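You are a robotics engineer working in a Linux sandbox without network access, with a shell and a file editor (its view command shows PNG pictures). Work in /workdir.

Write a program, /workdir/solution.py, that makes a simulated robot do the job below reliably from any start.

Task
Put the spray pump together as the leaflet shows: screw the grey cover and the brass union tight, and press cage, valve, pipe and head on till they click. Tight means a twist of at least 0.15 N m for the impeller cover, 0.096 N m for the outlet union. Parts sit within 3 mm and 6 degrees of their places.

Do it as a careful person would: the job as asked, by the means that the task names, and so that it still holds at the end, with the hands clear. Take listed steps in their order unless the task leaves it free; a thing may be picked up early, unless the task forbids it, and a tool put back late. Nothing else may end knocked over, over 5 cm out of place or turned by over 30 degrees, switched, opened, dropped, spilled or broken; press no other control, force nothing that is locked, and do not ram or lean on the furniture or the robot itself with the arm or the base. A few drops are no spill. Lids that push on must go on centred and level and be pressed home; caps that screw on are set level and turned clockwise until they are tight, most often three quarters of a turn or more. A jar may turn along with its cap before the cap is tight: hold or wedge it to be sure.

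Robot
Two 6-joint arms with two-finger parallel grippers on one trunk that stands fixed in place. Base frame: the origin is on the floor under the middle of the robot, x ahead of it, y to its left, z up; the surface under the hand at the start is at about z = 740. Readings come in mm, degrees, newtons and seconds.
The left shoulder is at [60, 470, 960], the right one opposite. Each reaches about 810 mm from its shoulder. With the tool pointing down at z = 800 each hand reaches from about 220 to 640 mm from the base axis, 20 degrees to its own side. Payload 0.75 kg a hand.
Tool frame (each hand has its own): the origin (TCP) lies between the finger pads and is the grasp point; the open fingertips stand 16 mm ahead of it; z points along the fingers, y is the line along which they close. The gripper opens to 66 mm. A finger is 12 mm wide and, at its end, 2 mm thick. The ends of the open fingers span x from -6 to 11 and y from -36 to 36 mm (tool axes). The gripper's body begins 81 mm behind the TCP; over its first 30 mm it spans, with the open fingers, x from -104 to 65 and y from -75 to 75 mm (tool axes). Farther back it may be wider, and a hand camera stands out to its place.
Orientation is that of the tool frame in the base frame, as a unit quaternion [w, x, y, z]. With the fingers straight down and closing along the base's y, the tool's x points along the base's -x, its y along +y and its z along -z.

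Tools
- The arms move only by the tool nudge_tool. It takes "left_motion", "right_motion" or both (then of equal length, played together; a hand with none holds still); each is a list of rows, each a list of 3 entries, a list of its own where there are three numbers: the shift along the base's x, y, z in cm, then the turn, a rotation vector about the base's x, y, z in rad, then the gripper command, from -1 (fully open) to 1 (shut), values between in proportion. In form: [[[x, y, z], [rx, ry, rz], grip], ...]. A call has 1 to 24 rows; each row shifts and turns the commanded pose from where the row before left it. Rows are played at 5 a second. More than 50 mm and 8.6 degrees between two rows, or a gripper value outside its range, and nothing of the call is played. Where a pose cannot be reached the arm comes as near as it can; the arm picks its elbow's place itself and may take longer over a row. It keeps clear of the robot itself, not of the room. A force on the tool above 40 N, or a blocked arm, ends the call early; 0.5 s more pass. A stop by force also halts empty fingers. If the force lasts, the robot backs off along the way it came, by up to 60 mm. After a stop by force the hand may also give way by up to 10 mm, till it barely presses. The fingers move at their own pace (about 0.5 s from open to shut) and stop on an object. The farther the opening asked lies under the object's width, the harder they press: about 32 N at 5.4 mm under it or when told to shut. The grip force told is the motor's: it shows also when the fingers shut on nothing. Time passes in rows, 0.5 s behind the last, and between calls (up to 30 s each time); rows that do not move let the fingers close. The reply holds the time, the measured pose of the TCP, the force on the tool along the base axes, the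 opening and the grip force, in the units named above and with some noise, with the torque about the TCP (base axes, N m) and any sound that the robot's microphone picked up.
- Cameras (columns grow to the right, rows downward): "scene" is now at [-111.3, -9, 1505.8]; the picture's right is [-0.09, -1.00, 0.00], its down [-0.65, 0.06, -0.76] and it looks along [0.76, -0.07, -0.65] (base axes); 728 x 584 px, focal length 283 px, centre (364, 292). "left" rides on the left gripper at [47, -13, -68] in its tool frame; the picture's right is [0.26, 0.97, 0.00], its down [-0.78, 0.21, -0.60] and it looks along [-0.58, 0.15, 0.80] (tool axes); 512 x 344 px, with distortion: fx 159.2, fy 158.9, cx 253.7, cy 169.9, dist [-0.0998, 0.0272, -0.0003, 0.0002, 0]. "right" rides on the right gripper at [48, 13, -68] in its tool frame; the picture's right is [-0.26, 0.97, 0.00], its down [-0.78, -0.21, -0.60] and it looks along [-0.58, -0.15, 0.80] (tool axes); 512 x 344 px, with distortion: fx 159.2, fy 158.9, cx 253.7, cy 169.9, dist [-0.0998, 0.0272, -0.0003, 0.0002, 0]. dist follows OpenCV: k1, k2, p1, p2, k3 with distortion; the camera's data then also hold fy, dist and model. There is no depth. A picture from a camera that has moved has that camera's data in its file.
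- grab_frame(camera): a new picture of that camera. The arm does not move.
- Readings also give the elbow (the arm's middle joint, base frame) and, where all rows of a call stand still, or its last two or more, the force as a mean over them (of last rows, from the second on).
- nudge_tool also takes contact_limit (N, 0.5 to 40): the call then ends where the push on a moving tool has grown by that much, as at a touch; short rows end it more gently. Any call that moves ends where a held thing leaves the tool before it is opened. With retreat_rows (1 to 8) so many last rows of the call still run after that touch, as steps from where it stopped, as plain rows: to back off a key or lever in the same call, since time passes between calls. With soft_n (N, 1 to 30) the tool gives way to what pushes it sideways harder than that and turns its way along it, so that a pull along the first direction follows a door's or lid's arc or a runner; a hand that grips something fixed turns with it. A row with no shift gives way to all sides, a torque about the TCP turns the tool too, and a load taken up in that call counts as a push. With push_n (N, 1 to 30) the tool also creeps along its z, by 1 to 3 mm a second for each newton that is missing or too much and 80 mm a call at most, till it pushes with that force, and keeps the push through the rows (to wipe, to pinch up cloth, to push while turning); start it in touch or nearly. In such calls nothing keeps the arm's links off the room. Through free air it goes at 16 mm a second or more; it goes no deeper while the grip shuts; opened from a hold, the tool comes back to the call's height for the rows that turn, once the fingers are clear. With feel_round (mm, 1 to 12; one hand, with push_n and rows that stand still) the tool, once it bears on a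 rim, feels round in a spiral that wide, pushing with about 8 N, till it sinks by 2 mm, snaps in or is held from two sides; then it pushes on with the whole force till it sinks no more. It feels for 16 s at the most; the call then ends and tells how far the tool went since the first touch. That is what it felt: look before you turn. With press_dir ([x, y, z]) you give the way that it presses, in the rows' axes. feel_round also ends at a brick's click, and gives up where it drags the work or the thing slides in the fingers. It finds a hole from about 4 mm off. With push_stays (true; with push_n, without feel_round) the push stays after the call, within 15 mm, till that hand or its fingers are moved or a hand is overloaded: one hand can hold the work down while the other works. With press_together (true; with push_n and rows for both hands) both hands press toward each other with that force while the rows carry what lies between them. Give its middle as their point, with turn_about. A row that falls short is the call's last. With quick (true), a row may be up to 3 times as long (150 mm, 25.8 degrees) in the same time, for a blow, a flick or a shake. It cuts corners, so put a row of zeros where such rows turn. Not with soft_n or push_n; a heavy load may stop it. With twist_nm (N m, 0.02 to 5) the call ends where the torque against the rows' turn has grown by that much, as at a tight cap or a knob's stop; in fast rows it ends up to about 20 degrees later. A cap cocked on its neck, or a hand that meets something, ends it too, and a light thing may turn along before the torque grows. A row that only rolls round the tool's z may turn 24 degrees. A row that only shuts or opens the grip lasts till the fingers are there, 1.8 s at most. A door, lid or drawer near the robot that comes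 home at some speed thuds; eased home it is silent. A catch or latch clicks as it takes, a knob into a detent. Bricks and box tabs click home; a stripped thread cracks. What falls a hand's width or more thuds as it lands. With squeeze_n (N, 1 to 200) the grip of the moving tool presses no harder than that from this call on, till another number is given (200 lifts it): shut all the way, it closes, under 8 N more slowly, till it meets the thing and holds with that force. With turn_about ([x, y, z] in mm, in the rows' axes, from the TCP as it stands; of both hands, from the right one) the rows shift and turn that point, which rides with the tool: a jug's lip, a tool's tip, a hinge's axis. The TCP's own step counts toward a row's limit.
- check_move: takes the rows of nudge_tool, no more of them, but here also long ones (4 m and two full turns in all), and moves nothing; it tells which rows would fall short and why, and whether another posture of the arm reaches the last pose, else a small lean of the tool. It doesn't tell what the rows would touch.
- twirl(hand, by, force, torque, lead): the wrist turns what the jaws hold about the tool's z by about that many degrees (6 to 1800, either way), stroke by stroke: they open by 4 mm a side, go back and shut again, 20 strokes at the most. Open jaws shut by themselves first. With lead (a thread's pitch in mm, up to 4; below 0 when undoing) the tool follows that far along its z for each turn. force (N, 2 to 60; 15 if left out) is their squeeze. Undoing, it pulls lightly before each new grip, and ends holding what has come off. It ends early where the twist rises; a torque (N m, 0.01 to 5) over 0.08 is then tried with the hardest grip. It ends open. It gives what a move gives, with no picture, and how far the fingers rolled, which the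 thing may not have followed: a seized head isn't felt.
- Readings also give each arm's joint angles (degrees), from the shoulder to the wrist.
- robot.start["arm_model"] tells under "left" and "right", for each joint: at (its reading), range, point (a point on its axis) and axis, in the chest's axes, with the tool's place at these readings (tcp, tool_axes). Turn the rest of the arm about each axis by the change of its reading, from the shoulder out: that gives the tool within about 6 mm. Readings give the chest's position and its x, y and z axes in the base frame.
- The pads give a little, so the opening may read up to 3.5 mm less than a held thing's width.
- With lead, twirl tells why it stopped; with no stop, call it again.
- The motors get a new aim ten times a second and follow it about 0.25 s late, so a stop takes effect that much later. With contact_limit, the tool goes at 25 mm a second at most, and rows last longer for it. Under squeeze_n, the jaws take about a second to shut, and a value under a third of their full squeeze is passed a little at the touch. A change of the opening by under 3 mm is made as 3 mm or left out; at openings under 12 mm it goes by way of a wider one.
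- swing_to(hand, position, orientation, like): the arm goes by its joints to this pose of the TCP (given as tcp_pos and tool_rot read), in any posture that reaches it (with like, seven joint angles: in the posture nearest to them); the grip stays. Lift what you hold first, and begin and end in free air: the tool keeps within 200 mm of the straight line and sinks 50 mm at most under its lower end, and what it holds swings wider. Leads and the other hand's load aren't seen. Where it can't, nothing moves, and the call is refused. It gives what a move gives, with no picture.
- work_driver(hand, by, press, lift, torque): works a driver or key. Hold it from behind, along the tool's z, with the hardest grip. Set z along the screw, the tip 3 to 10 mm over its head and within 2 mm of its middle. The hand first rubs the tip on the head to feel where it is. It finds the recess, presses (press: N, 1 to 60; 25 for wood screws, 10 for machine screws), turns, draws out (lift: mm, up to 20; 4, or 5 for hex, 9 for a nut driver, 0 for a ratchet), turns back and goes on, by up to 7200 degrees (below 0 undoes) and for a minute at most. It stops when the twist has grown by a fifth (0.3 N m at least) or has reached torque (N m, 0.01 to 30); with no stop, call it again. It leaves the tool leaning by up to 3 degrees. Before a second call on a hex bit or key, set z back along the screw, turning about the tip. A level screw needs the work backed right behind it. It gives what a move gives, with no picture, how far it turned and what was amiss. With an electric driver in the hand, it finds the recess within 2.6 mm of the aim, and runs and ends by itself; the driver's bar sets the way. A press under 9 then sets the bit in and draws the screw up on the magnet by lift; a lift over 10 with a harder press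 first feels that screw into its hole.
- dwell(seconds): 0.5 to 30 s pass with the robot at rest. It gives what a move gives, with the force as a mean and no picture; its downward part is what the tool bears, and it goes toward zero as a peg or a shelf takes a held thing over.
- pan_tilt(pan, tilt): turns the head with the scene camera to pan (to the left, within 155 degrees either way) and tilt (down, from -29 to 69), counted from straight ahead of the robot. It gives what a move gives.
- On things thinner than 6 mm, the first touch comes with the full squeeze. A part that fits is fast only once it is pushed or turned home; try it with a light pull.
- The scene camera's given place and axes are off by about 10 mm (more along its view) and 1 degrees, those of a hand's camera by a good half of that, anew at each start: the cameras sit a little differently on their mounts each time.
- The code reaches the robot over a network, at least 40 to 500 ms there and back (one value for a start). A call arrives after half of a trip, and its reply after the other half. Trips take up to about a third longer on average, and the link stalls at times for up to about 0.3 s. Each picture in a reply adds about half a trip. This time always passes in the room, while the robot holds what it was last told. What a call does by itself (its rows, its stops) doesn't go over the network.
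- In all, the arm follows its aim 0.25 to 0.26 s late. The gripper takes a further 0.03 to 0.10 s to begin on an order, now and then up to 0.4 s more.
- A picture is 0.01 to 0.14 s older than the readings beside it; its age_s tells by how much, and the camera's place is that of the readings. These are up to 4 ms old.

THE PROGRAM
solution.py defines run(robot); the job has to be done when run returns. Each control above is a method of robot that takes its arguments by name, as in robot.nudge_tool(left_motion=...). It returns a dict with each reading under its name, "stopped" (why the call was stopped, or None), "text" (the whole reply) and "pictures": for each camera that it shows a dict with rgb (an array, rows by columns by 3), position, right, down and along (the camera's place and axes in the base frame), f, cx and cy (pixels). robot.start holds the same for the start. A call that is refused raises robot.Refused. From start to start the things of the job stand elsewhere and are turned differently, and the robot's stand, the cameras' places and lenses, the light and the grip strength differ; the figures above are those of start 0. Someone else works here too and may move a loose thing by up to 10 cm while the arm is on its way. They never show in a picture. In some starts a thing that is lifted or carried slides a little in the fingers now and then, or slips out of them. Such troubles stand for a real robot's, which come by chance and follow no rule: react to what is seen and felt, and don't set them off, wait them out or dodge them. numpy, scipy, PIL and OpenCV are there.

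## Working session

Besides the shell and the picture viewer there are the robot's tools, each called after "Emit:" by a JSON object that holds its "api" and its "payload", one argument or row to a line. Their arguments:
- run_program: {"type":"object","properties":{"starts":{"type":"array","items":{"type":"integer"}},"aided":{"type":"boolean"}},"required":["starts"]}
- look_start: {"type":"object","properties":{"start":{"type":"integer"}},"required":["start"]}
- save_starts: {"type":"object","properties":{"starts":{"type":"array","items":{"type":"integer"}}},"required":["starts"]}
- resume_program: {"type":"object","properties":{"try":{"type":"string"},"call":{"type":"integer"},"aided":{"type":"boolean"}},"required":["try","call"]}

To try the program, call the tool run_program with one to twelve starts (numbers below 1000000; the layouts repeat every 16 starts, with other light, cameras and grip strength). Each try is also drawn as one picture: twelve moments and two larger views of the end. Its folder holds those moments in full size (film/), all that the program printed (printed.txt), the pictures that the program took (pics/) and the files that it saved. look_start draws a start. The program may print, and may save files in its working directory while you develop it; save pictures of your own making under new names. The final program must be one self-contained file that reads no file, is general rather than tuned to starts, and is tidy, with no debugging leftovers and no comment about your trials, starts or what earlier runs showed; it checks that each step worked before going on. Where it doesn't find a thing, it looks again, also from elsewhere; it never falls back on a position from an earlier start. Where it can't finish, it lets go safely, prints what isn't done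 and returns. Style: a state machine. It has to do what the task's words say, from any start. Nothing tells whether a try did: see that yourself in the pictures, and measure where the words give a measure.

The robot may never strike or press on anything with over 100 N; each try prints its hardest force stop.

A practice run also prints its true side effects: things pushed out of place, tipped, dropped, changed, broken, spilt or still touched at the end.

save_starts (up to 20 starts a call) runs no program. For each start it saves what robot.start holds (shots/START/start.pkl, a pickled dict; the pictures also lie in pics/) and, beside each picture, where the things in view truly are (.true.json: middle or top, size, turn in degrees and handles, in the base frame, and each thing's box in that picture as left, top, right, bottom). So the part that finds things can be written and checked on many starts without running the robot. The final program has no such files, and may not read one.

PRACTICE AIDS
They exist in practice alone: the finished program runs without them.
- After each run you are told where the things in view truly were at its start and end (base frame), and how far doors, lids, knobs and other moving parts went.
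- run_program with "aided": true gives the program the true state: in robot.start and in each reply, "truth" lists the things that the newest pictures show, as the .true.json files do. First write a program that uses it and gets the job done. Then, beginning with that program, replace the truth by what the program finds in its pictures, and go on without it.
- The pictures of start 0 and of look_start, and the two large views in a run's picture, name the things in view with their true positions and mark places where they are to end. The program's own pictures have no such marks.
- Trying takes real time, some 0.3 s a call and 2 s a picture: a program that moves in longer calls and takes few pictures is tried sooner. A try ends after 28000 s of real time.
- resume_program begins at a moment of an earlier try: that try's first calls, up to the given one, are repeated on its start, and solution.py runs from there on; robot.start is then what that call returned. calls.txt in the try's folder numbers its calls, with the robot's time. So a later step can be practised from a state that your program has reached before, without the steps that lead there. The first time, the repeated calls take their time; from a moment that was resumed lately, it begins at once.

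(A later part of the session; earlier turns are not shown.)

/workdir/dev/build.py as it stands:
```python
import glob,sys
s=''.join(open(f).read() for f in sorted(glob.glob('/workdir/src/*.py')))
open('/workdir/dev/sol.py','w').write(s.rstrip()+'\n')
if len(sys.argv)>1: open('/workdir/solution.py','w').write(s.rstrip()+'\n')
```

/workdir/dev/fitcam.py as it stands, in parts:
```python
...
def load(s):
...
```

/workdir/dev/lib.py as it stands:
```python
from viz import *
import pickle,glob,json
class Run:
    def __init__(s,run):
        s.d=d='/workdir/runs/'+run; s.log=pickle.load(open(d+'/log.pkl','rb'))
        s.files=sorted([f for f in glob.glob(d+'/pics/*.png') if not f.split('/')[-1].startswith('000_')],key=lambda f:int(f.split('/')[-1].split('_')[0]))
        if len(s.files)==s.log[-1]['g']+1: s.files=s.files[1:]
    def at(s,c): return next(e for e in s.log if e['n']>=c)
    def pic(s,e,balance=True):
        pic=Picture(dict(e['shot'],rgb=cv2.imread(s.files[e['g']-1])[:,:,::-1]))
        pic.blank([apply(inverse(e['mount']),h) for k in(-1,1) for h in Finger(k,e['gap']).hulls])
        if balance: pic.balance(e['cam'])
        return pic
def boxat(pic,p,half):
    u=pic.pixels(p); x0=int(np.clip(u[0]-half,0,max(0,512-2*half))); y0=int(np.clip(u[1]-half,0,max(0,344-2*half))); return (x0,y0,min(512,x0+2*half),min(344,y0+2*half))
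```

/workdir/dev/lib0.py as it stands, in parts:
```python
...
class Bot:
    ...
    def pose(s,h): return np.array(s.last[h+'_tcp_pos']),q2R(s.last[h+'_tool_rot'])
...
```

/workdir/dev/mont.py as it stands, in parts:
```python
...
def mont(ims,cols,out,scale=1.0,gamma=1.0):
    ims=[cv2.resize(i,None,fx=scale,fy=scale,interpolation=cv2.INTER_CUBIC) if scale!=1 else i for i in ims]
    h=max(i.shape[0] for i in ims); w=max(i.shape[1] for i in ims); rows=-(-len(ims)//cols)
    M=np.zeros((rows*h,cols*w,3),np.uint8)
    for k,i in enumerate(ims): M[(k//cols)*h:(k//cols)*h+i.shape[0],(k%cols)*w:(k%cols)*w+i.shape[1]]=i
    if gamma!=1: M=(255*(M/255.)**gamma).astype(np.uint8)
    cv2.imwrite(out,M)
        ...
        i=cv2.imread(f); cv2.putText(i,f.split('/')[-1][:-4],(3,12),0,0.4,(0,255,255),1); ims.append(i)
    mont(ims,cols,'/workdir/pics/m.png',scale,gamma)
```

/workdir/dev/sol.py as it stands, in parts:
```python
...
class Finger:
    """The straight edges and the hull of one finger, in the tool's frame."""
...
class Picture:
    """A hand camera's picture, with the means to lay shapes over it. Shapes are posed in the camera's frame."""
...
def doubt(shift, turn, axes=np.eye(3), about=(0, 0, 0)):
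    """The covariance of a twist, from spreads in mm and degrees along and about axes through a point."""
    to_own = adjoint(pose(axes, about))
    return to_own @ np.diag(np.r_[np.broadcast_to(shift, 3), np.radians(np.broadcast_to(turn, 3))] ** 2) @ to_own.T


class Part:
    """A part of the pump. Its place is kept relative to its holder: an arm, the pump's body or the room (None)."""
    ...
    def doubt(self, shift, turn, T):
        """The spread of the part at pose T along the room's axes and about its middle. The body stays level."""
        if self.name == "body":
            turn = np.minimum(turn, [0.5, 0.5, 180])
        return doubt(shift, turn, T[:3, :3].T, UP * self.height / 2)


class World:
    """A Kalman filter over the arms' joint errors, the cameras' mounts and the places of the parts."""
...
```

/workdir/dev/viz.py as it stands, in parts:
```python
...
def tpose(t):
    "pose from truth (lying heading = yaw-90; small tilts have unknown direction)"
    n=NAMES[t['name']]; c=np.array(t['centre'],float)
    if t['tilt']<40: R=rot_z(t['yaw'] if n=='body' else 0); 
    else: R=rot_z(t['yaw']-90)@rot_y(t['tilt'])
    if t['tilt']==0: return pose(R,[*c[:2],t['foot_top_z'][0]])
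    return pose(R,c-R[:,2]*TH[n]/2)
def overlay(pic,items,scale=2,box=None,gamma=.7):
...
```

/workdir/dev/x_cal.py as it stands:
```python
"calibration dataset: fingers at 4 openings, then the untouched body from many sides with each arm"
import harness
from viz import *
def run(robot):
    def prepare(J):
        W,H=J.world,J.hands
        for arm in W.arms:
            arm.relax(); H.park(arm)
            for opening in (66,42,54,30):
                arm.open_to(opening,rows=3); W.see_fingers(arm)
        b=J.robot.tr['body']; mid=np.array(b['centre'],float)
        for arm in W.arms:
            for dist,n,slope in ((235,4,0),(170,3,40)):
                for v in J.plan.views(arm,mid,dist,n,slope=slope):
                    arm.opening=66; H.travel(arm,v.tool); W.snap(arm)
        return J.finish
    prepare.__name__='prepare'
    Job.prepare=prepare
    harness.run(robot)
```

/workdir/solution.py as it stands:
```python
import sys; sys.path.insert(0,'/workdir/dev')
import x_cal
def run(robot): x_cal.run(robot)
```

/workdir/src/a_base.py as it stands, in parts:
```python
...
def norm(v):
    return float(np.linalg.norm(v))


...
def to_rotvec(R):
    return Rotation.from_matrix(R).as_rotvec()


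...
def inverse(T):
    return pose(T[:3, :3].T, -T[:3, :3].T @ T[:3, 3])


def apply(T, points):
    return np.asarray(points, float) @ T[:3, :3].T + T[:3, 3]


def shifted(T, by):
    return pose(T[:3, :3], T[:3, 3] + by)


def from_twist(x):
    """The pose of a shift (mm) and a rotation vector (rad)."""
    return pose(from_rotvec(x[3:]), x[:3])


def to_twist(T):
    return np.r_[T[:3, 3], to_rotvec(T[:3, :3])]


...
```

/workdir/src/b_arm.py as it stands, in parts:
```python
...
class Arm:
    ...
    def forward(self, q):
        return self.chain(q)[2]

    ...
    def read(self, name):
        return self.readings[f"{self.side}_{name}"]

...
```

Emit:
{"api": "run_program", "payload": {
  "starts": [101,111,100,109,112,113,114,115,116,118],
  "aided": true
}}

```text
start 101: the program ran to its end; ended at 120 s after 61 calls; force stops 0; side effects: none; picture: runs/066_start101/film.png
truly, at the start (base frame, mm): pump body middle [601.0, -80.0, 771.0], turned -21.0 degrees; impeller middle [546.0, 102.0, 774.0], turned -60.0 degrees; seal ring middle [517.0, 186.0, 763.0], turned -90.0 degrees; coarse filter ring middle [592.0, 169.0, 756.0], turned -82.0 degrees; fine filter ring middle [475.0, 100.0, 755.0], turned -81.0 degrees; impeller cover middle [517.0, 269.0, 769.0], turned -90.0 degrees; filter cage middle [614.0, 287.0, 765.0], turned 110.0 degrees; outlet union middle [642.0, -219.0, 753.0], turned -144.0 degrees; check valve middle [564.0, -266.0, 760.0], turned -54.0 degrees; riser pipe middle [592.0, -220.0, 783.0], turned -87.0 degrees; spray head middle [572.0, -318.0, 764.0], turned -84.0 degrees; riser board middle [556.0, -260.0, 750.0], turned -87.0 degrees; filter board middle [559.0, 186.0, 752.0], turned -90.0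 degrees
truly, at the end (base frame, mm): pump body middle [601.0, -79.0, 771.0], turned -21.0 degrees; impeller middle [546.0, 102.0, 774.0], turned -60.0 degrees; seal ring middle [517.0, 186.0, 763.0], turned -90.0 degrees; coarse filter ring middle [592.0, 169.0, 756.0], turned -82.0 degrees; fine filter ring middle [475.0, 100.0, 755.0], turned -81.0 degrees; impeller cover middle [517.0, 269.0, 769.0], turned -90.0 degrees; filter cage middle [614.0, 287.0, 765.0], turned 110.0 degrees; outlet union middle [642.0, -219.0, 753.0], turned -144.0 degrees; check valve middle [564.0, -266.0, 760.0], turned -54.0 degrees; riser pipe middle [592.0, -220.0, 783.0], turned -87.0 degrees; spray head middle [572.0, -318.0, 764.0], turned -84.0 degrees; riser board middle [556.0, -260.0, 750.0], turned -87.0 degrees; filter board middle [559.0, 186.0, 752.0], turned -90.0 degrees
Not done: impeller, seal, cover, blue ring, white ring, cage, union, valve, pipe, head

start 111: the program ran to its end; ended at 108 s after 54 calls; force stops 0; side effects: none; picture: runs/066_start111/film.png
truly, at the start (base frame, mm): pump body middle [559.0, -48.0, 771.0], turned 131.0 degrees; impeller middle [553.0, 112.0, 774.0], turned 179.0 degrees; seal ring middle [517.0, 186.0, 763.0], turned -90.0 degrees; coarse filter ring middle [622.0, 155.0, 756.0], turned 169.0 degrees; fine filter ring middle [465.0, 90.0, 752.0], turned 20.0 degrees; impeller cover middle [497.0, 320.0, 766.0], turned -139.0 degrees; filter cage middle [605.0, 304.0, 765.0], turned -28.0 degrees; outlet union middle [553.0, -210.0, 762.0], turned 165.0 degrees; check valve middle [468.0, -244.0, 753.0], turned 90.0 degrees; riser pipe middle [591.0, -211.0, 783.0], turned -82.0 degrees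; spray head middle [506.0, -289.0, 764.0], turned 56.0 degrees; filter board middle [559.0, 186.0, 752.0], turned -90.0 degrees; riser board middle [558.0, -254.0, 750.0], turned -82.0 degrees
truly, at the end (base frame, mm): pump body middle [559.0, -48.0, 771.0], turned 131.0 degrees; impeller middle [553.0, 112.0, 774.0], turned 179.0 degrees; seal ring middle [517.0, 186.0, 763.0], turned -90.0 degrees; coarse filter ring middle [622.0, 155.0, 756.0], turned 169.0 degrees; fine filter ring middle [465.0, 90.0, 752.0], turned 20.0 degrees; impeller cover middle [497.0, 320.0, 766.0], turned -139.0 degrees; filter cage middle [605.0, 304.0, 765.0], turned -28.0 degrees; outlet union middle [553.0, -210.0, 762.0], turned 165.0 degrees; check valve middle [468.0, -244.0, 753.0], turned 90.0 degrees; riser pipe middle [591.0, -211.0, 783.0], turned -82.0 degrees; spray head middle [506.0, -289.0, 764.0], turned 56.0 degrees; riser board middle [558.0, -254.0, 750.0], turned -82.0 degrees; filter board middle [559.0, 186.0, 752.0], turned -90.0 degrees
Not done: impeller, seal, cover, blue ring, white ring, cage, union, valve, pipe, head

start 100: the program ran to its end; ended at 110 s after 55 calls; force stops 0; side effects: none; picture: runs/066_start100/film.png
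truly, at the start (base frame, mm): pump body middle [550.0, -69.0, 771.0], turned 30.0 degrees; impeller middle [507.0, 121.0, 774.0], turned -96.0 degrees; seal ring middle [515.0, 201.0, 763.0], turned -96.0 degrees; coarse filter ring middle [590.0, 112.0, 756.0], turned -96.0 degrees; fine filter ring middle [582.0, 199.0, 755.0], turned -105.0 degrees; impeller cover middle [531.0, 312.0, 769.0], turned 16.0 degrees; filter cage middle [642.0, 265.0, 765.0], turned 49.0 degrees; outlet union middle [549.0, -229.0, 762.0], turned 88.0 degrees; check valve middle [412.0, -280.0, 751.0], turned -8.0 degrees; riser pipe middle [590.0, -194.0, 783.0], turned -89.0 degrees; spray head middle [622.0, -296.0, 764.0], turned -9.0 degrees; riser board middle [552.0, -232.0, 750.0], turned -89.0 degrees; filter board middle [557.0, 196.0, 752.0], turned -96.0 degrees
truly, at the end (base frame, mm): pump body middle [550.0, -69.0, 771.0], turned 30.0 degrees; impeller middle [507.0, 121.0, 774.0], turned -96.0 degrees; seal ring middle [515.0, 201.0, 763.0], turned -96.0 degrees; coarse filter ring middle [590.0, 112.0, 756.0], turned -96.0 degrees; fine filter ring middle [582.0, 199.0, 755.0], turned -105.0 degrees; impeller cover middle [531.0, 312.0, 769.0], turned 16.0 degrees; filter cage middle [642.0, 265.0, 765.0], turned 49.0 degrees; outlet union middle [549.0, -229.0, 762.0], turned 88.0 degrees; check valve middle [412.0, -280.0, 751.0], turned -8.0 degrees; riser pipe middle [590.0, -194.0, 783.0], turned -89.0 degrees; spray head middle [622.0, -296.0, 764.0], turned -9.0 degrees; riser board middle [552.0, -232.0, 750.0], turned -89.0 degrees; filter board middle [557.0, 196.0, 752.0], turned -96.0 degrees
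Not done: impeller, seal, cover, blue ring, white ring, cage, union, valve, pipe, head

start 109: the program ran to its end; ended at 121 s after 55 calls; force stops 0; side effects: none; picture: runs/066_start109/film.png
truly, at the start (base frame, mm): pump body middle [574.0, -93.0, 771.0], turned 66.0 degrees; impeller middle [503.0, 54.0, 774.0], turned -92.0 degrees; seal ring middle [505.0, 134.0, 763.0], turned -92.0 degrees; coarse filter ring middle [603.0, 27.0, 756.0], turned -178.0 degrees; fine filter ring middle [637.0, 111.0, 753.0], turned 89.0 degrees; impeller cover middle [472.0, 245.0, 767.0], turned 17.0 degrees; filter cage middle [607.0, 262.0, 762.0], turned 158.0 degrees; outlet union middle [551.0, -311.0, 762.0], turned 155.0 degrees; check valve middle [473.0, -400.0, 751.0], turned 93.0 degrees; riser pipe middle [596.0, -263.0, 783.0], turned -92.0 degrees; spray head middle [642.0, -381.0, 755.0], turned -16.0 degrees; filter board middle [547.0, 132.0, 752.0], turned -92.0 degrees; riser board middle [557.0, -300.0, 750.0], turned -92.0 degrees
truly, at the end (base frame, mm): pump body middle [574.0, -93.0, 771.0], turned 66.0 degrees; impeller middle [503.0, 54.0, 774.0], turned -92.0 degrees; seal ring middle [505.0, 134.0, 763.0], turned -92.0 degrees; coarse filter ring middle [603.0, 27.0, 756.0], turned -178.0 degrees; fine filter ring middle [637.0, 111.0, 753.0], turned 89.0 degrees; impeller cover middle [472.0, 245.0, 767.0], turned 17.0 degrees; filter cage middle [607.0, 262.0, 762.0], turned 158.0 degrees; outlet union middle [551.0, -311.0, 762.0], turned 155.0 degrees; check valve middle [473.0, -400.0, 751.0], turned 93.0 degrees; riser pipe middle [596.0, -263.0, 783.0], turned -92.0 degrees; spray head middle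 [642.0, -381.0, 755.0], turned -16.0 degrees; riser board middle [557.0, -300.0, 750.0], turned -92.0 degrees; filter board middle [547.0, 132.0, 752.0], turned -92.0 degrees; folded yellow t-shirt middle [570.0, 727.0, 750.0], turned -91.0 degrees
Not done: impeller, seal, cover, blue ring, white ring, cage, union, valve, pipe, head

start 112: the program ran to its end; ended at 95 s after 54 calls; force stops 0; side effects: none; picture: runs/066_start112/film.png
truly, at the start (base frame, mm): pump body middle [536.0, -64.0, 771.0], turned 121.0 degrees; impeller middle [560.0, 102.0, 774.0], turned 70.0 degrees; seal ring middle [527.0, 204.0, 763.0], turned -88.0 degrees; coarse filter ring middle [634.0, 140.0, 756.0], turned -131.0 degrees; fine filter ring middle [611.0, 206.0, 755.0], turned -88.0 degrees; impeller cover middle [500.0, 301.0, 769.0], turned 106.0 degrees; filter cage middle [627.0, 303.0, 765.0], turned 150.0 degrees; outlet union middle [509.0, -301.0, 763.0], turned 124.0 degrees; check valve middle [522.0, -140.0, 751.0], turned 80.0 degrees; riser pipe middle [598.0, -219.0, 783.0], turned -96.0 degrees; spray head middle [579.0, -268.0, 764.0], turned -51.0 degrees; filter board middle [569.0, 205.0, 752.0], turned -88.0 degrees; riser board middle [557.0, -253.0, 750.0], turned -96.0 degrees
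truly, at the end (base frame, mm): pump body middle [536.0, -64.0, 771.0], turned 121.0 degrees; impeller middle [560.0, 102.0, 774.0], turned 70.0 degrees; seal ring middle [527.0, 204.0, 763.0], turned -88.0 degrees; coarse filter ring middle [634.0, 140.0, 756.0], turned -131.0 degrees; fine filter ring middle [611.0, 206.0, 755.0], turned -88.0 degrees; impeller cover middle [500.0, 301.0, 769.0], turned 106.0 degrees; filter cage middle [627.0, 303.0, 765.0], turned 150.0 degrees; outlet union middle [509.0, -301.0, 763.0], turned 124.0 degrees; check valve middle [522.0, -140.0, 751.0], turned 80.0 degrees; riser pipe middle [598.0, -219.0, 783.0], turned -96.0 degrees; spray head middle [579.0, -268.0, 764.0], turned -51.0 degrees; riser board middle [557.0, -253.0, 750.0], turned -96.0 degrees; filter board middle [569.0, 205.0, 752.0], turned -88.0 degrees
Not done: impeller, seal, cover, blue ring, white ring, cage, union, valve, pipe, head

start 113: the program ran to its end; ended at 96 s after 54 calls; force stops 0; side effects: none; picture: runs/066_start113/film.png
truly, at the start (base frame, mm): pump body middle [547.0, -74.0, 771.0], turned -175.0 degrees; impeller middle [515.0, 83.0, 774.0], turned 177.0 degrees; seal ring middle [524.0, 199.0, 763.0], turned -94.0 degrees; coarse filter ring middle [650.0, 69.0, 753.0], turned 165.0 degrees; fine filter ring middle [635.0, 195.0, 755.0], turned 24.0 degrees; impeller cover middle [541.0, 310.0, 769.0], turned 59.0 degrees; filter cage middle [625.0, 271.0, 765.0], turned -77.0 degrees; outlet union middle [535.0, -162.0, 753.0], turned 172.0 degrees; check valve middle [510.0, -345.0, 751.0], turned -75.0 degrees; riser pipe middle [597.0, -211.0, 783.0], turned -90.0 degrees; spray head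 middle [562.0, -307.0, 764.0], turned -83.0 degrees; riser board middle [559.0, -249.0, 750.0], turned -90.0 degrees; filter board middle [565.0, 196.0, 752.0], turned -94.0 degrees
truly, at the end (base frame, mm): pump body middle [547.0, -74.0, 771.0], turned -175.0 degrees; impeller middle [515.0, 83.0, 774.0], turned 177.0 degrees; seal ring middle [524.0, 199.0, 763.0], turned -94.0 degrees; coarse filter ring middle [650.0, 69.0, 753.0], turned 165.0 degrees; fine filter ring middle [635.0, 195.0, 755.0], turned 24.0 degrees; impeller cover middle [541.0, 310.0, 769.0], turned 59.0 degrees; filter cage middle [625.0, 271.0, 765.0], turned -77.0 degrees; outlet union middle [535.0, -162.0, 753.0], turned 172.0 degrees; check valve middle [510.0, -345.0, 751.0], turned -75.0 degrees; riser pipe middle [597.0, -211.0, 783.0], turned -90.0 degrees; spray head middle [562.0, -307.0, 764.0], turned -83.0 degrees; riser board middle [559.0, -249.0, 750.0], turned -90.0 degrees; filter board middle [565.0, 196.0, 752.0], turned -94.0 degrees
Not done: impeller, seal, cover, blue ring, white ring, cage, union, valve, pipe, head

start 114: the program ran to its end; ended at 99 s after 55 calls; force stops 0; side effects: none; picture: runs/066_start114/film.png
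truly, at the start (base frame, mm): pump body middle [534.0, -98.0, 771.0], turned -13.0 degrees; impeller middle [450.0, 46.0, 754.0], turned -44.0 degrees; seal ring middle [517.0, 186.0, 763.0], turned -90.0 degrees; coarse filter ring middle [590.0, 167.0, 756.0], turned 61.0 degrees; fine filter ring middle [462.0, 111.0, 752.0], turned 84.0 degrees; impeller cover middle [466.0, 287.0, 767.0], turned 172.0 degrees; filter cage middle [583.0, 266.0, 765.0], turned 172.0 degrees; outlet union middle [502.0, -256.0, 762.0], turned -158.0 degrees; check valve middle [492.0, -316.0, 760.0], turned -91.0 degrees; riser pipe middle [591.0, -215.0, 783.0], turned -87.0 degrees; spray head middle [591.0, -319.0, 764.0], turned 89.0 degrees; filter board middle [559.0, 186.0, 752.0], turned -90.0 degrees; riser board middle [555.0, -255.0, 750.0], turned -87.0 degrees
truly, at the end (base frame, mm): pump body middle [534.0, -98.0, 771.0], turned -13.0 degrees; impeller middle [450.0, 46.0, 754.0], turned -44.0 degrees; seal ring middle [517.0, 186.0, 763.0], turned -90.0 degrees; coarse filter ring middle [590.0, 167.0, 756.0], turned 61.0 degrees; fine filter ring middle [462.0, 111.0, 752.0], turned 84.0 degrees; impeller cover middle [466.0, 287.0, 767.0], turned 172.0 degrees; filter cage middle [583.0, 266.0, 765.0], turned 172.0 degrees; outlet union middle [502.0, -256.0, 762.0], turned -158.0 degrees; check valve middle [492.0, -316.0, 760.0], turned -91.0 degrees; riser pipe middle [591.0, -215.0, 783.0], turned -87.0 degrees; spray head middle [591.0, -319.0, 764.0], turned 89.0 degrees; riser board middle [555.0, -255.0, 750.0], turned -87.0 degrees; filter board middle [559.0, 186.0, 752.0], turned -90.0 degrees
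Not done: impeller, seal, cover, blue ring, white ring, cage, union, valve, pipe, head

start 115: the program ran to its end; ended at 101 s after 55 calls; force stops 0; side effects: none; picture: runs/066_start115/film.png
truly, at the start (base frame, mm): pump body middle [593.0, -44.0, 771.0], turned 16.0 degrees; impeller middle [481.0, 110.0, 774.0], turned -2.0 degrees; seal ring middle [517.0, 186.0, 763.0], turned -90.0 degrees; coarse filter ring middle [592.0, 68.0, 756.0], turned -97.0 degrees; fine filter ring middle [579.0, 202.0, 755.0], turned 101.0 degrees; impeller cover middle [517.0, 269.0, 769.0], turned -90.0 degrees; filter cage middle [596.0, 285.0, 765.0], turned -59.0 degrees; outlet union middle [548.0, -190.0, 762.0], turned 163.0 degrees; check valve middle [498.0, -336.0, 753.0], turned 158.0 degrees; riser pipe middle [597.0, -211.0, 783.0], turned -90.0 degrees; spray head middle [557.0, -314.0, 764.0], turned 60.0 degrees; filter board middle [559.0, 186.0, 752.0], turned -90.0 degrees
truly, at the end (base frame, mm): pump body middle [593.0, -44.0, 771.0], turned 16.0 degrees; impeller middle [481.0, 110.0, 774.0], turned -2.0 degrees; seal ring middle [517.0, 186.0, 763.0], turned -90.0 degrees; coarse filter ring middle [592.0, 68.0, 756.0], turned -97.0 degrees; fine filter ring middle [579.0, 202.0, 755.0], turned 101.0 degrees; impeller cover middle [517.0, 269.0, 769.0], turned -90.0 degrees; filter cage middle [596.0, 285.0, 765.0], turned -59.0 degrees; outlet union middle [548.0, -190.0, 762.0], turned 163.0 degrees; check valve middle [498.0, -336.0, 753.0], turned 158.0 degrees; riser pipe middle [597.0, -211.0, 783.0], turned -90.0 degrees; spray head middle [557.0, -314.0, 764.0], turned 60.0 degrees; riser board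 middle [559.0, -249.0, 750.0], turned -90.0 degrees; filter board middle [559.0, 186.0, 752.0], turned -90.0 degrees
Not done: impeller, seal, cover, blue ring, white ring, cage, union, valve, pipe, head

start 116: the program ran to its end; ended at 106 s after 56 calls; force stops 0; side effects: none; picture: runs/066_start116/film.png
truly, at the start (base frame, mm): pump body middle [550.0, -69.0, 771.0], turned 30.0 degrees; impeller middle [507.0, 121.0, 774.0], turned -96.0 degrees; seal ring middle [515.0, 201.0, 763.0], turned -96.0 degrees; coarse filter ring middle [590.0, 112.0, 756.0], turned -96.0 degrees; fine filter ring middle [582.0, 199.0, 755.0], turned -105.0 degrees; impeller cover middle [531.0, 312.0, 769.0], turned 16.0 degrees; filter cage middle [642.0, 265.0, 765.0], turned 49.0 degrees; outlet union middle [549.0, -229.0, 762.0], turned 88.0 degrees; check valve middle [412.0, -280.0, 751.0], turned -8.0 degrees; riser pipe middle [590.0, -194.0, 783.0], turned -89.0 degrees; spray head middle [622.0, -296.0, 764.0], turned -9.0 degrees; riser board middle [552.0, -232.0, 750.0], turned -89.0 degrees; filter board middle [557.0, 196.0, 752.0], turned -96.0 degrees
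truly, at the end (base frame, mm): pump body middle [550.0, -69.0, 771.0], turned 30.0 degrees; impeller middle [507.0, 121.0, 774.0], turned -96.0 degrees; seal ring middle [515.0, 201.0, 763.0], turned -96.0 degrees; coarse filter ring middle [590.0, 112.0, 756.0], turned -96.0 degrees; fine filter ring middle [582.0, 199.0, 755.0], turned -105.0 degrees; impeller cover middle [531.0, 312.0, 769.0], turned 16.0 degrees; filter cage middle [642.0, 265.0, 765.0], turned 49.0 degrees; outlet union middle [549.0, -229.0, 762.0], turned 88.0 degrees; check valve middle [412.0, -280.0, 751.0], turned -8.0 degrees; riser pipe middle [590.0, -194.0, 783.0], turned -89.0 degrees; spray head middle [622.0, -296.0, 764.0], turned -9.0 degrees; riser board middle [552.0, -232.0, 750.0], turned -89.0 degrees; filter board middle [557.0, 196.0, 752.0], turned -96.0 degrees
Not done: impeller, seal, cover, blue ring, white ring, cage, union, valve, pipe, head

start 118: the program ran to its end; ended at 114 s after 56 calls; force stops 0; side effects: none; picture: runs/066_start118/film.png
truly, at the start (base frame, mm): pump body middle [525.0, -106.0, 771.0], turned 170.0 degrees; impeller middle [465.0, 91.0, 765.0], turned 176.0 degrees; seal ring middle [517.0, 186.0, 763.0], turned -90.0 degrees; coarse filter ring middle [573.0, 91.0, 756.0], turned -132.0 degrees; fine filter ring middle [622.0, 160.0, 755.0], turned 80.0 degrees; impeller cover middle [517.0, 269.0, 769.0], turned -90.0 degrees; filter cage middle [601.0, 269.0, 765.0], turned -90.0 degrees; outlet union middle [568.0, -203.0, 762.0], turned -3.0 degrees; check valve middle [552.0, -263.0, 760.0], turned 13.0 degrees; riser pipe middle [603.0, -214.0, 783.0], turned -93.0 degrees; spray head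 middle [720.0, -198.0, 755.0], turned 107.0 degrees; riser board middle [563.0, -250.0, 750.0], turned -93.0 degrees; filter board middle [559.0, 186.0, 752.0], turned -90.0 degrees
truly, at the end (base frame, mm): pump body middle [525.0, -106.0, 771.0], turned 170.0 degrees; impeller middle [465.0, 91.0, 765.0], turned 176.0 degrees; seal ring middle [517.0, 186.0, 763.0], turned -90.0 degrees; coarse filter ring middle [573.0, 91.0, 756.0], turned -132.0 degrees; fine filter ring middle [622.0, 160.0, 755.0], turned 80.0 degrees; impeller cover middle [517.0, 269.0, 769.0], turned -90.0 degrees; filter cage middle [601.0, 269.0, 765.0], turned -90.0 degrees; outlet union middle [568.0, -203.0, 762.0], turned -3.0 degrees; check valve middle [552.0, -263.0, 760.0], turned 13.0 degrees; riser pipe middle [603.0, -214.0, 783.0], turned -93.0 degrees; spray head middle [720.0, -198.0, 755.0], turned 107.0 degrees; riser board middle [563.0, -250.0, 750.0], turned -93.0 degrees; filter board middle [559.0, 186.0, 752.0], turned -90.0 degrees
Not done: impeller, seal, cover, blue ring, white ring, cage, union, valve, pipe, head
```

```bash
cd /workdir && python3 dev/build.py x; cat > dev/fview.py <<'E'
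from lib import *
ims=[]
for run in sys.argv[1:]:
    R=Run(run)
    for k in (0,4,5):
        e=R.log[k]; nxt=R.log[k+1] if k%4<3 else e
        pic=Picture(dict(e['shot'],rgb=cv2.imread(R.files[e['g']-1])[:,:,::-1]))
        m=[x for x in R.log if x['side']==e['side']][4]['mount']
        F=[Finger(s,e['gap']) for s in(-1,1)]
        ims.append(overlay(pic,[(F,inverse(m),())],1,gamma=.6)); cv2.putText(ims[-1],'%s %s %s'%(run,e['side'],m[:3,3].round(1)),(3,12),0,.45,(0,255,255),1)
mont(ims,3,'/workdir/pics/m.png')
E
cd dev && python3 fview.py 066_start101 066_start111 && for s in 101 111 100 109 112 113 114 115 116 118; do python3 - <<E
from lib import *
R=Run('066_start$s'); print($s,*[str(e['mount'][:3,3].round(1)) for e in R.log[1:4]+R.log[5:8]],open(R.d+'/log.txt').read().count('NOT'))
E
done
```

```text
101 [ 52.4 -12.9 -75. ] [ 52.5 -12.9 -75.1] [ 52.5 -12.8 -75.1] [ 51.3  18.3 -79.8] [ 51.4  18.3 -80.1] [ 51.4  18.2 -80.1] 0
111 [ 44.5 -11.8 -68.2] [ 44.6 -11.6 -68.3] [ 44.6 -11.5 -68.3] [ 36.6  11.9 -64.3] [ 36.7  11.8 -64.4] [ 36.7  11.8 -64.5] 0
100 [ 44.9  -8.7 -63.6] [ 44.9  -8.7 -63.5] [ 45.   -8.7 -63.6] [ 45.3  12.6 -59.1] [ 45.3  12.6 -59.3] [ 45.4  12.5 -59.3] 0
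109 [ 53.5 -18.2 -70. ] [ 53.4 -18.3 -69.9] [ 53.4 -18.3 -69.8] [ 50.5  11.6 -68.9] [ 50.6  11.7 -68.9] [ 50.6  11.7 -68.9] 0
112 [ 46.3 -15.8 -70.7] [ 46.2 -15.7 -70.7] [ 46.2 -15.6 -70.8] [ 45.6  12.  -62.1] [ 45.6  12.  -62.1] [ 45.6  12.  -62.1] 0
113 [ 45.2 -13.8 -69.1] [ 45.2 -13.9 -69.1] [ 45.2 -14.  -69.1] [ 50.    7.6 -60. ] [ 50.    7.5 -60. ] [ 50.    7.5 -60.1] 0
114 [ 42.1 -13.8 -68.9] [ 42.1 -13.8 -69. ] [ 42.1 -13.8 -68.9] [ 44.6  10.5 -61.2] [ 44.5  10.4 -61.1] [ 44.5  10.4 -61. ] 0
115 [ 48.1 -14.3 -63.1] [ 48.1 -14.3 -63. ] [ 48.1 -14.3 -63. ] [ 49.7  16.2 -68. ] [ 49.6  16.3 -67.9] [ 49.6  16.3 -67.9] 0
116 [ 49.3 -11.9 -72. ] [ 49.3 -11.9 -72. ] [ 49.3 -11.9 -72. ] [ 48.2  11.5 -69. ] [ 48.2  11.5 -68.9] [ 48.2  11.5 -68.9] 0
118 [ 43.2 -14.7 -55.7] [ 43.2 -14.7 -55.8] [ 43.2 -14.7 -55.7] [ 49.5   9.9 -64.7] [ 49.5   9.9 -64.7] [ 49.5   9.9 -64.6] 0
```

View /workdir/pics/m.png

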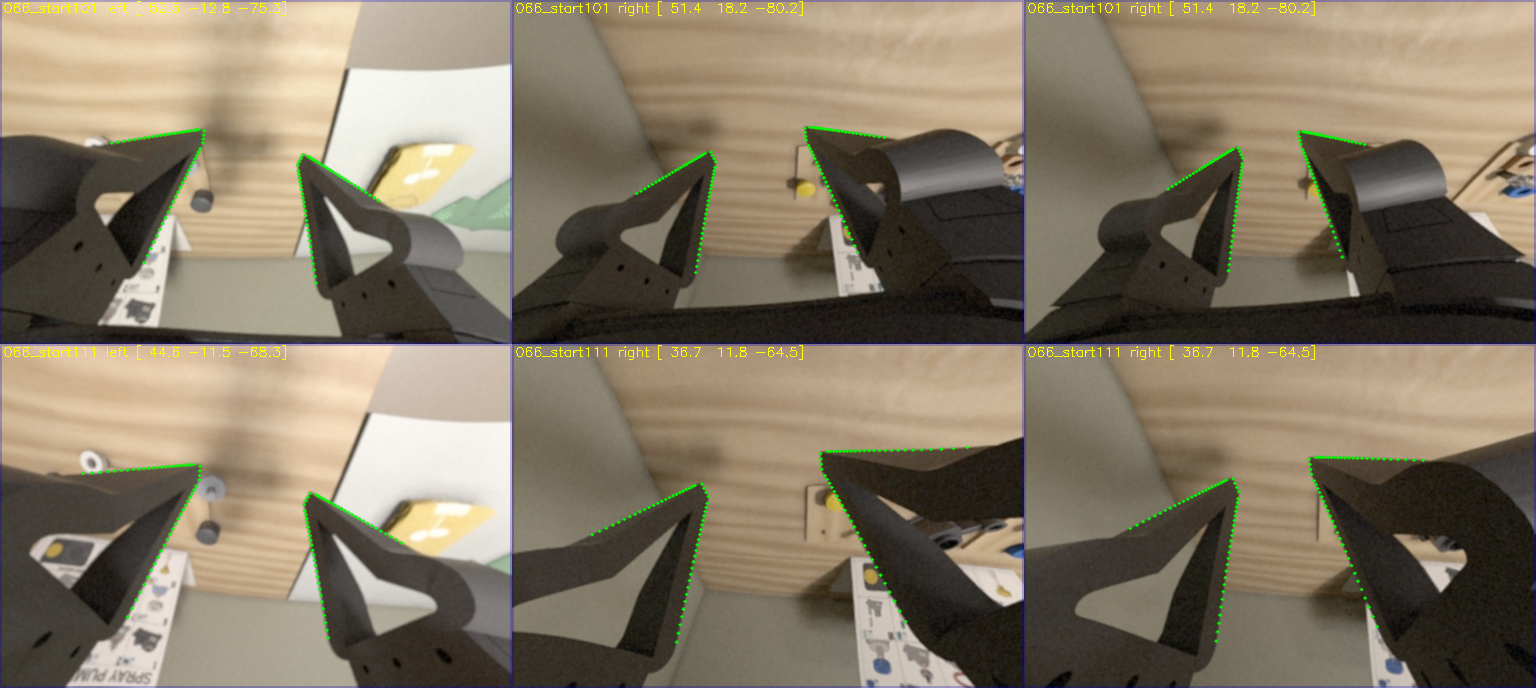

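```bash
cd /workdir/dev && cat > calba.py <<'E'
from lib import *
from scipy.optimize import least_squares
import types
def mkarm(side):
    st=pickle.load(open('/workdir/shots/0/start.pkl','rb')); return Arm(types.SimpleNamespace(start=st),side,dict(st))
out={}
for s in sys.argv[1:]:
    R=Run('066_start'+s); t=[t for e in R.log for t in e['truth'] or [] if t['name']=='pump body'][0]; B=tpose(t); part=Part('body',0)
    for side in ('left','right'):
        a=mkarm(side); E=[e for e in R.log[8:] if e['side']==side]; obs=[]
        for e in E:
            pic=R.pic(e); M=inverse(e['cam'])@B; best=None
            for dx,dy in itertools.product((-24,-12,0,12,24),repeat=2):
                f=pic.fit(part.solids,inverse(e['cam'])@shifted(B,np.array([dx,dy,0])),doubt([5,5,5],[2.5,2.5,3],about=UP*30))
                if best is None or f.agreement>best.agreement: best=f
            obs.append((e,best))
        good=[(e,f) for e,f in obs if f.agreement>.55]
        def res(x,detail=False):
            r=[]
            for e,f in good:
                M=inverse(a.forward(e['q']+x[:6])@e['mount']@from_twist(x[6:12]))@B
                d=to_twist(inverse(f.pose)@M); w,V=np.linalg.eigh(f.information); C=np.linalg.inv(f.information+1e-6*np.eye(6))+doubt(1.0,.2)
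                r.append(np.linalg.cholesky(np.linalg.inv(C)).T@d if not detail else apply(M,UP*30)-apply(f.pose,UP*30))
            if detail: return np.array(r)
            return np.r_[np.concatenate(r),x[:6]/(3*World.STEADY_ERROR),x[6:9]/1.0,x[9:12]/np.radians(.5)]
        x=least_squares(res,np.zeros(12)).x if good else np.zeros(12)
        print(s,side,'agr',np.array([f.agreement for e,f in obs]).round(2).tolist(),'off',x[:6],'/sig',x[:6]/World.STEADY_ERROR,'mount',x[6:9],np.degrees(x[9:]),'raw %.0f res %.1f'%(np.abs(res(np.zeros(12),True)).max(),np.abs(res(x,True)).max()) if good else '',flush=True)
        out[s,side]=x
pickle.dump(out,open('calba_%s.pkl'%sys.argv[1],'wb'))
E
(python3 calba.py 101 100 112 114 116 > /tmp/a.txt 2>&1 & python3 calba.py 111 109 113 115 118 > /tmp/b.txt 2>&1; wait); cat /tmp/a.txt /tmp/b.txt
```

```text
101 left agr [0.6, 0.57, 0.65, 0.59, 0.58, 0.61, 0.62] off [-0.5 -0.2  0.5  2.4 -0.4 -1. ] /sig [-0.7 -0.2  0.8  1.6 -0.3 -0.3] mount [ 0.5  0.2 -0. ] [ 0.1 -0.3 -0.4] raw 4 res 2.7
101 right agr [0.76, 0.67, 0.76, 0.7, 0.75, 0.71, 0.77] off [ 0.2 -0.4  0.2 -1.4  0.6  1.7] /sig [ 0.3 -0.6  0.3 -0.9  0.5  0.6] mount [ 1.2 -2.5 -8.2] [-0.  -0.1 -0.3] raw 13 res 4.7
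100 left agr [0.68, 0.65, 0.69, 0.72, 0.73, 0.72, 0.67] off [-0.5 -0.   0.   0.7 -0.7  1.9] /sig [-0.7 -0.1  0.   0.5 -0.6  0.6] mount [-1.2 -1.4 -2.4] [-0.5  0.2  0.5] raw 11 res 2.6
100 right agr [0.73, 0.75, 0.79, 0.73, 0.74, 0.81, 0.77] off [ 0.6 -0.4  0.7 -1.2 -1.   5.2] /sig [ 0.9 -0.5  1.  -0.8 -0.8  1.7] mount [ 1.  -0.2  0.1] [-0.1  0.  -0.2] raw 6 res 0.9
112 left agr [0.66, 0.71, 0.74, 0.71, 0.67, 0.7, 0.74] off [-1.  -0.   0.1  2.4 -0.6  1.7] /sig [-1.4 -0.   0.1  1.6 -0.5  0.6] mount [ 0.6 -0.4 -1.7] [ 0.1 -0.3 -0.4] raw 15 res 5.6
112 right agr [0.82, 0.69, 0.79, 0.74, 0.75, 0.75, 0.75] off [ 0.8 -0.1  0.3 -1.7 -1.   0.5] /sig [ 1.2 -0.2  0.4 -1.1 -0.8  0.2] mount [ 0.3 -0.3 -0.7] [-0.2 -0.1 -0.1] raw 7 res 2.3
114 left agr [0.72, 0.71, 0.81, 0.65, 0.75, 0.72, 0.7] off [ 0.8 -0.3 -0.  -2.5  0.7  4.4] /sig [ 1.2 -0.4 -0.  -1.7  0.5  1.5] mount [ 0.3 -0.5 -1.6] [-0.2 -0.  -0.1] raw 10 res 2.0
114 right agr [0.67, 0.67, 0.64, 0.67, 0.72, 0.66, 0.65] off [-0.  -1.2  1.5  1.2 -1.9  2.6] /sig [-0.  -1.6  2.2  0.8 -1.5  0.9] mount [ 0.5 -0.9 -1.5] [-0.4  0.1 -0.1] raw 9 res 2.5
116 left agr [0.71, 0.66, 0.74, 0.71, 0.74, 0.76, 0.74] off [-0.5  0.1 -0.3  0.8 -0.6  2.3] /sig [-0.7  0.2 -0.5  0.5 -0.4  0.8] mount [-0.6 -0.4 -2.1] [-0.2  0.1  0.2] raw 11 res 1.6
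116 right agr [0.66, 0.72, 0.74, 0.6, 0.64, 0.78, 0.77] off [ 0.6 -0.6  0.8 -1.4 -1.2  5.7] /sig [ 0.9 -0.9  1.2 -0.9 -0.9  1.9] mount [ 1.4 -0.7  0. ] [-0.2 -0.2 -0.5] raw 7 res 2.9
111 left agr [0.51, 0.56, 0.55, 0.63, 0.57, 0.52, 0.51] off [ 0.3 -2.3  3.7 -2.3 -3.3 -2.9] /sig [ 0.5 -3.3  5.3 -1.5 -2.6 -1. ] mount [ 1.3 -0.2 -0.2] [-0.2 -0.6 -0.8] raw 11 res 1.3
111 right agr [0.76, 0.72, 0.71, 0.67, 0.7, 0.65, 0.79] off [ 1.8  0.2 -0.3 -4.7 -0.8  3.5] /sig [ 2.6  0.3 -0.4 -3.1 -0.6  1.2] mount [ 0.2 -0.3 -1.4] [-0.2 -0.  -0. ] raw 18 res 1.9
109 left agr [0.67, 0.61, 0.67, 0.69, 0.75, 0.65, 0.65] off [-2.1 -0.2  0.4  5.  -1.7 -0.4] /sig [-3.1 -0.4  0.6  3.3 -1.3 -0.1] mount [-0.4 -0.2 -1.1] [-0.   0.1  0.1] raw 30 res 1.8
109 right agr [0.77, 0.73, 0.74, 0.73, 0.8, 0.78, 0.78] off [ 1.   0.5 -0.8 -3.2  1.   0.7] /sig [ 1.4  0.7 -1.1 -2.1  0.8  0.2] mount [-0.   0.8 -0.6] [0.1 0.  0. ] raw 13 res 1.9
113 left agr [0.71, 0.64, 0.66, 0.6, 0.58, 0.68, 0.65] off [ 0.3 -0.4  0.3 -1.2 -0.5  1.2] /sig [ 0.5 -0.6  0.4 -0.8 -0.4  0.4] mount [ 0.7 -0.2 -2.3] [-0.1 -0.1 -0.3] raw 8 res 3.6
113 right agr [0.63, 0.6, 0.6, 0.36, 0.65, 0.64, 0.59] off [-2.   0.6 -1.7  4.4  3.5  1.1] /sig [-2.9  0.8 -2.5  2.9  2.7  0.4] mount [-0.5  0.1 -0.8] [0.1 0.1 0.2] raw 16 res 1.8
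115 left agr [0.64, 0.63, 0.61, 0.68, 0.63, 0.7, 0.6] off [-0.6 -0.9  1.3  0.7 -2.1 -0.4] /sig [-0.8 -1.3  1.9  0.5 -1.6 -0.1] mount [ 0.4 -0.9 -1.9] [-0.4  0.1 -0.1] raw 13 res 2.5
115 right agr [0.61, 0.66, 0.57, 0.64, 0.63, 0.68, 0.65] off [ 0.5 -0.4  0.6 -1.4 -1.  -1.7] /sig [ 0.8 -0.5  0.9 -0.9 -0.8 -0.6] mount [ 1.2 -0.6 -1.6] [-0.4 -0.1 -0.4] raw 11 res 5.8
118 left agr [0.74, 0.67, 0.73, 0.66, 0.74, 0.63, 0.68] off [ 1.6 -0.2 -0.4 -3.5  2.6  3. ] /sig [ 2.2 -0.2 -0.6 -2.3  2.   1. ] mount [0.7 0.1 0.5] [-0.  -0.2 -0.3] raw 27 res 1.8
118 right agr [0.74, 0.71, 0.73, 0.69, 0.72, 0.68, 0.69] off [-0.7 -1.1  1.4  3.2 -2.  -0.7] /sig [-1.1 -1.6  2.   2.1 -1.5 -0.2] mount [ 0.3 -0.7 -1.1] [-0.2 -0.  -0.1] raw 14 res 2.5
```

```bash
cd /workdir/dev && cat > t.py <<'E'
from lib import *
import types
st=pickle.load(open('/workdir/shots/0/start.pkl','rb'))
for s in '101 111 100 109 112 113'.split():
    R=Run('066_start'+s); T=pickle.load(open(R.d+'/trace.pkl','rb'))
    for side in('left','right'):
        a=Arm(types.SimpleNamespace(start=st),side,dict(st))
        e=[e for e in R.log if e['side']==side][5]; tr=[t for t in T if t['side']==side and t['n']<e['n']][-1]
        sh=e['shot']; C=pose(np.c_[sh['right'],sh['down'],sh['along']],sh['position'])
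        print(s,side,'f %.1f %.1f c %.1f %.1f'%(sh['f'],sh['fy'],sh['cx'],sh['cy']),np.round(sh['dist'],3).tolist(),(inverse(a.forward(tr['q1']))@C)[:3,3],e['q']-tr['q1'])
E
python3 t.py; ls ../runs/066_start101/pics | head -3; cat ../runs/066_start101/pics/000_right.json | head -c 900
```

```text
101 left f 159.2 158.9 c 253.7 169.9 [-0.1, 0.027, -0.0, 0.0, 0.0] [ 47.7 -12.1 -68.3] [-0.  -0.1  0.3 -0.  -0.3 -0.1]
101 right f 159.2 158.9 c 253.7 169.9 [-0.1, 0.027, -0.0, 0.0, 0.0] [ 41.8  10.5 -58.4] [-0.8  0.   1.5 -0.2 -1.7 -0. ]
111 left f 159.2 158.9 c 253.7 169.9 [-0.1, 0.027, -0.0, 0.0, 0.0] [ 47.8 -12.6 -68.4] [-0.  -0.1  0.3  0.  -0.1 -0. ]
111 right f 159.2 158.9 c 253.7 169.9 [-0.1, 0.027, -0.0, 0.0, 0.0] [ 48.5  12.8 -67.4] [ 0.1  0.1 -0.  -0.1  0.2  0.2]
100 left f 159.2 158.9 c 253.7 169.9 [-0.1, 0.027, -0.0, 0.0, 0.0] [ 47.6 -11.9 -67.8] [ 0.1 -0.2  0.4 -0.  -0.3  0. ]
100 right f 159.2 158.9 c 253.7 169.9 [-0.1, 0.027, -0.0, 0.0, 0.0] [ 48.7  12.5 -67.2] [ 0.1  0.2 -0.3 -0.   0.2  0.1]
109 left f 159.2 158.9 c 253.7 169.9 [-0.1, 0.027, -0.0, 0.0, 0.0] [ 47.2 -12.7 -68.3] [ 0.  -0.1  0.2 -0.1 -0.1  0. ]
109 right f 159.2 158.9 c 253.7 169.9 [-0.1, 0.027, -0.0, 0.0, 0.0] [ 48.3  13.1 -67.3] [ 0.1  0.2 -0.3 -0.   0.1 -0. ]
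112 left f 159.2 158.9 c 253.7 169.9 [-0.1, 0.027, -0.0, 0.0, 0.0] [ 47.5 -12.8 -68.1] [-0.   0.  -0.1 -0.1  0.   0.1]
112 right f 159.2 158.9 c 253.7 169.9 [-0.1, 0.027, -0.0, 0.0, 0.0] [ 47.4  11.9 -67.5] [ 0.  -0.1  0.3 -0.2 -0.2  0.2]
113 left f 159.2 158.9 c 253.7 169.9 [-0.1, 0.027, -0.0, 0.0, 0.0] [ 47.6 -13.1 -68.2] [-0.1  0.  -0.1  0.   0.1 -0. ]
113 right f 159.2 158.9 c 253.7 169.9 [-0.1, 0.027, -0.0, 0.0, 0.0] [ 47.4  11.8 -68.3] [ 0.1 -0.2  0.4  0.  -0.3  0.3]
000_left.json
000_left.png
000_right.json
{"position": [326.4, -186.8, 1084.6], "right": [0.2482, 0.9686, -0.0166], "down": [0.7868, -0.1916, 0.5867], "along": [0.565, -0.1587, -0.8096], "f": 159.2, "cx": 253.7, "cy": 169.9, "fy": 158.9, "dist": [-0.0998, 0.0272, -0.0003, 0.0002, 0], "model": "radial", "age_s": 0.046}
```

```bash
cd /workdir/dev && cat > calobs.py <<'E'
from lib import *
out={}
for s in sys.argv[1:]:
    R=Run('066_start'+s); t=[t for e in R.log for t in e['truth'] or [] if t['name']=='pump body'][0]; B=tpose(t); part=Part('body',0)
    for side in ('left','right'):
        obs=[]
        for e in [e for e in R.log[8:] if e['side']==side]:
            pic=R.pic(e); best=None
            for dx,dy in itertools.product((-24,-12,0,12,24),repeat=2):
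                f=pic.fit(part.solids,inverse(e['cam'])@shifted(B,np.array([dx,dy,0])),doubt([5,5,5],[2.5,2.5,3],about=UP*30))
                if best is None or f.agreement>best.agreement: best=f
            best=pic.fit(part.solids,best.pose,doubt(12,6,about=UP*30),(),np.zeros(6))
            obs.append((e,tuple(best)))
        out[s,side]=(B,obs)
pickle.dump(out,open('calobs_%s.pkl'%sys.argv[1],'wb'))
E
(python3 calobs.py 101 100 112 114 116 & python3 calobs.py 111 109 113 115 118; wait); cat > t.py <<'E'
from lib import *
O={**pickle.load(open('calobs_101.pkl','rb')),**pickle.load(open('calobs_111.pkl','rb'))}
for k in [('101','right'),('101','left'),('100','right'),('112','left')]:
    B,obs=O[k]; print(k)
    for e,f in obs:
        f=Fit(*f); M=inverse(e['cam'])@B; c=apply(M,UP*30); d=apply(f.pose,UP*30)
        print(e['n'],'%.2f'%f.agreement,'cam',c,'ratio %.3f'%(norm(d)/norm(c)),'world diff',e['cam'][:3,:3]@(d-c),'rot',np.degrees(to_rotvec(e['cam'][:3,:3]@f.pose[:3,:3]@B[:3,:3].T)),'age',e['shot'].get('age_s'))
E
python3 t.py
```

```text
('101', 'right')
42 0.75 cam [ 13.3 -74.  207.5] ratio 1.048 world diff [ 9.4  6.7 -3.1] rot [1.  0.1 1.6] age 0.031
44 0.67 cam [ 16.8 -83.3 208.7] ratio 1.052 world diff [  1.4  -4.3 -12.2] rot [0.7 0.7 1.2] age 0.018
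47 0.75 cam [  7.3 -76.5 207.2] ratio 1.053 world diff [ 0.5 13.4 -1.5] rot [ 0.4 -1.   0.3] age 0.027
50 0.68 cam [ 16.2 -77.7 209.5] ratio 1.036 world diff [ 5.1 -2.6 -6.8] rot [0.7 1.4 2.1] age 0.049
52 0.74 cam [ 14.1 -58.9 150.2] ratio 1.063 world diff [ 9.3  5.6 -3.4] rot [ 0.9 -0.2  1.1] age 0.05
55 0.70 cam [ 26.3 -55.7 135.4] ratio 1.073 world diff [  2.4  -5.1 -10.7] rot [0.8 0.4 0. ] age 0.028
58 0.76 cam [  7.4 -55.9 149.4] ratio 1.055 world diff [ 0.9 10.8 -0.3] rot [ 0.3 -1.3 -1.8] age 0.038
('101', 'left')
22 0.58 cam [ -6.1 -78.3 216.9] ratio 1.005 world diff [ 2.9 -1.6  1.8] rot [-0.5 -0.1  1.2] age 0.039
25 0.54 cam [-18.2 -82.1 218.4] ratio 0.998 world diff [1.8 2.5 1.3] rot [-1.4  1.3  0.6] age 0.026
28 0.63 cam [-16.6 -87.7 219.1] ratio 0.998 world diff [ 2.3 -0.3  2.4] rot [-0.4  0.5 -0.2] age 0.033
31 0.59 cam [-20.3 -83.4 218. ] ratio 1.013 world diff [ 3.9  1.1 -1.3] rot [-0.1  1.8  1.2] age 0.039
33 0.58 cam [ -8.4 -58.7 162.9] ratio 1.006 world diff [2.5 1.8 0.3] rot [-0.6  1.6  1.2] age 0.013
36 0.59 cam [-14.  -58.4 160.2] ratio 0.991 world diff [1.6 0.6 2.5] rot [-1.2  0.6 -0.3] age 0.03
39 0.61 cam [-15.9 -59.1 158.4] ratio 1.002 world diff [2.6 1.9 1.4] rot [-0.9  0.2  1.3] age 0.027
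('100', 'right')
38 0.74 cam [ 17.4 -75.3 217.9] ratio 0.994 world diff [-4.6 -1.  -1. ] rot [-0.5  0.7  4.1] age 0.028
40 0.74 cam [ 15.9 -83.1 219.1] ratio 1.024 world diff [ 0.2 -5.  -5.3] rot [-2.5  0.9  2.7] age 0.015
43 0.79 cam [ 13.1 -81.8 218. ] ratio 0.992 world diff [-0.1 -0.7  1.7] rot [-0.6 -1.7  4.4] age 0.036
45 0.73 cam [ 19.6 -81.9 217.8] ratio 0.995 world diff [1.9 0.1 3.7] rot [-0.  -2.5  3. ] age 0.015
47 0.73 cam [ 11.9 -57.6 160.9] ratio 1.000 world diff [ 0.3 -4.2 -2.4] rot [-1.4 -0.4  3.2] age 0.04
49 0.81 cam [  7.1 -62.  161. ] ratio 1.027 world diff [ 0.2 -5.3 -3.8] rot [-2.5  0.9  2.7] age 0.037
52 0.76 cam [ 10.9 -60.6 156. ] ratio 0.987 world diff [ 1.7 -1.   1.7] rot [ 0.1 -1.2  4.3] age 0.018
('112', 'left')
22 0.66 cam [ -8.8 -71.7 221.5] ratio 1.000 world diff [ 2.4  4.8 -1.8] rot [-2.2  3.1  2.3] age 0.119
24 0.70 cam [-15.2 -81.8 221.1] ratio 1.028 world diff [ 4.2 14.1 -8.9] rot [-0.9  2.2  4.1] age 0.109
26 0.73 cam [-23.3 -77.1 226.1] ratio 1.016 world diff [ 7.6 -7.6  7.3] rot [-1.9  2.4  3.2] age 0.125
28 0.69 cam [-20.1 -73.5 221.1] ratio 1.011 world diff [ 1.5  6.2 -4.1] rot [-0.8  3.   3.5] age 0.107
30 0.65 cam [ -9.5 -61.7 160.6] ratio 1.014 world diff [ 3.2  5.2 -2.1] rot [-1.4  3.1  3.2] age 0.124
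32 0.69 cam [-13.7 -57.7 161.2] ratio 0.979 world diff [6.6 2.4 6.7] rot [-0.8  2.5  3. ] age 0.124
34 0.73 cam [ -7.5 -57.6 163.5] ratio 1.033 world diff [ 4.  11.1 -6.2] rot [-1.1  2.2  3.9] age 0.125
```

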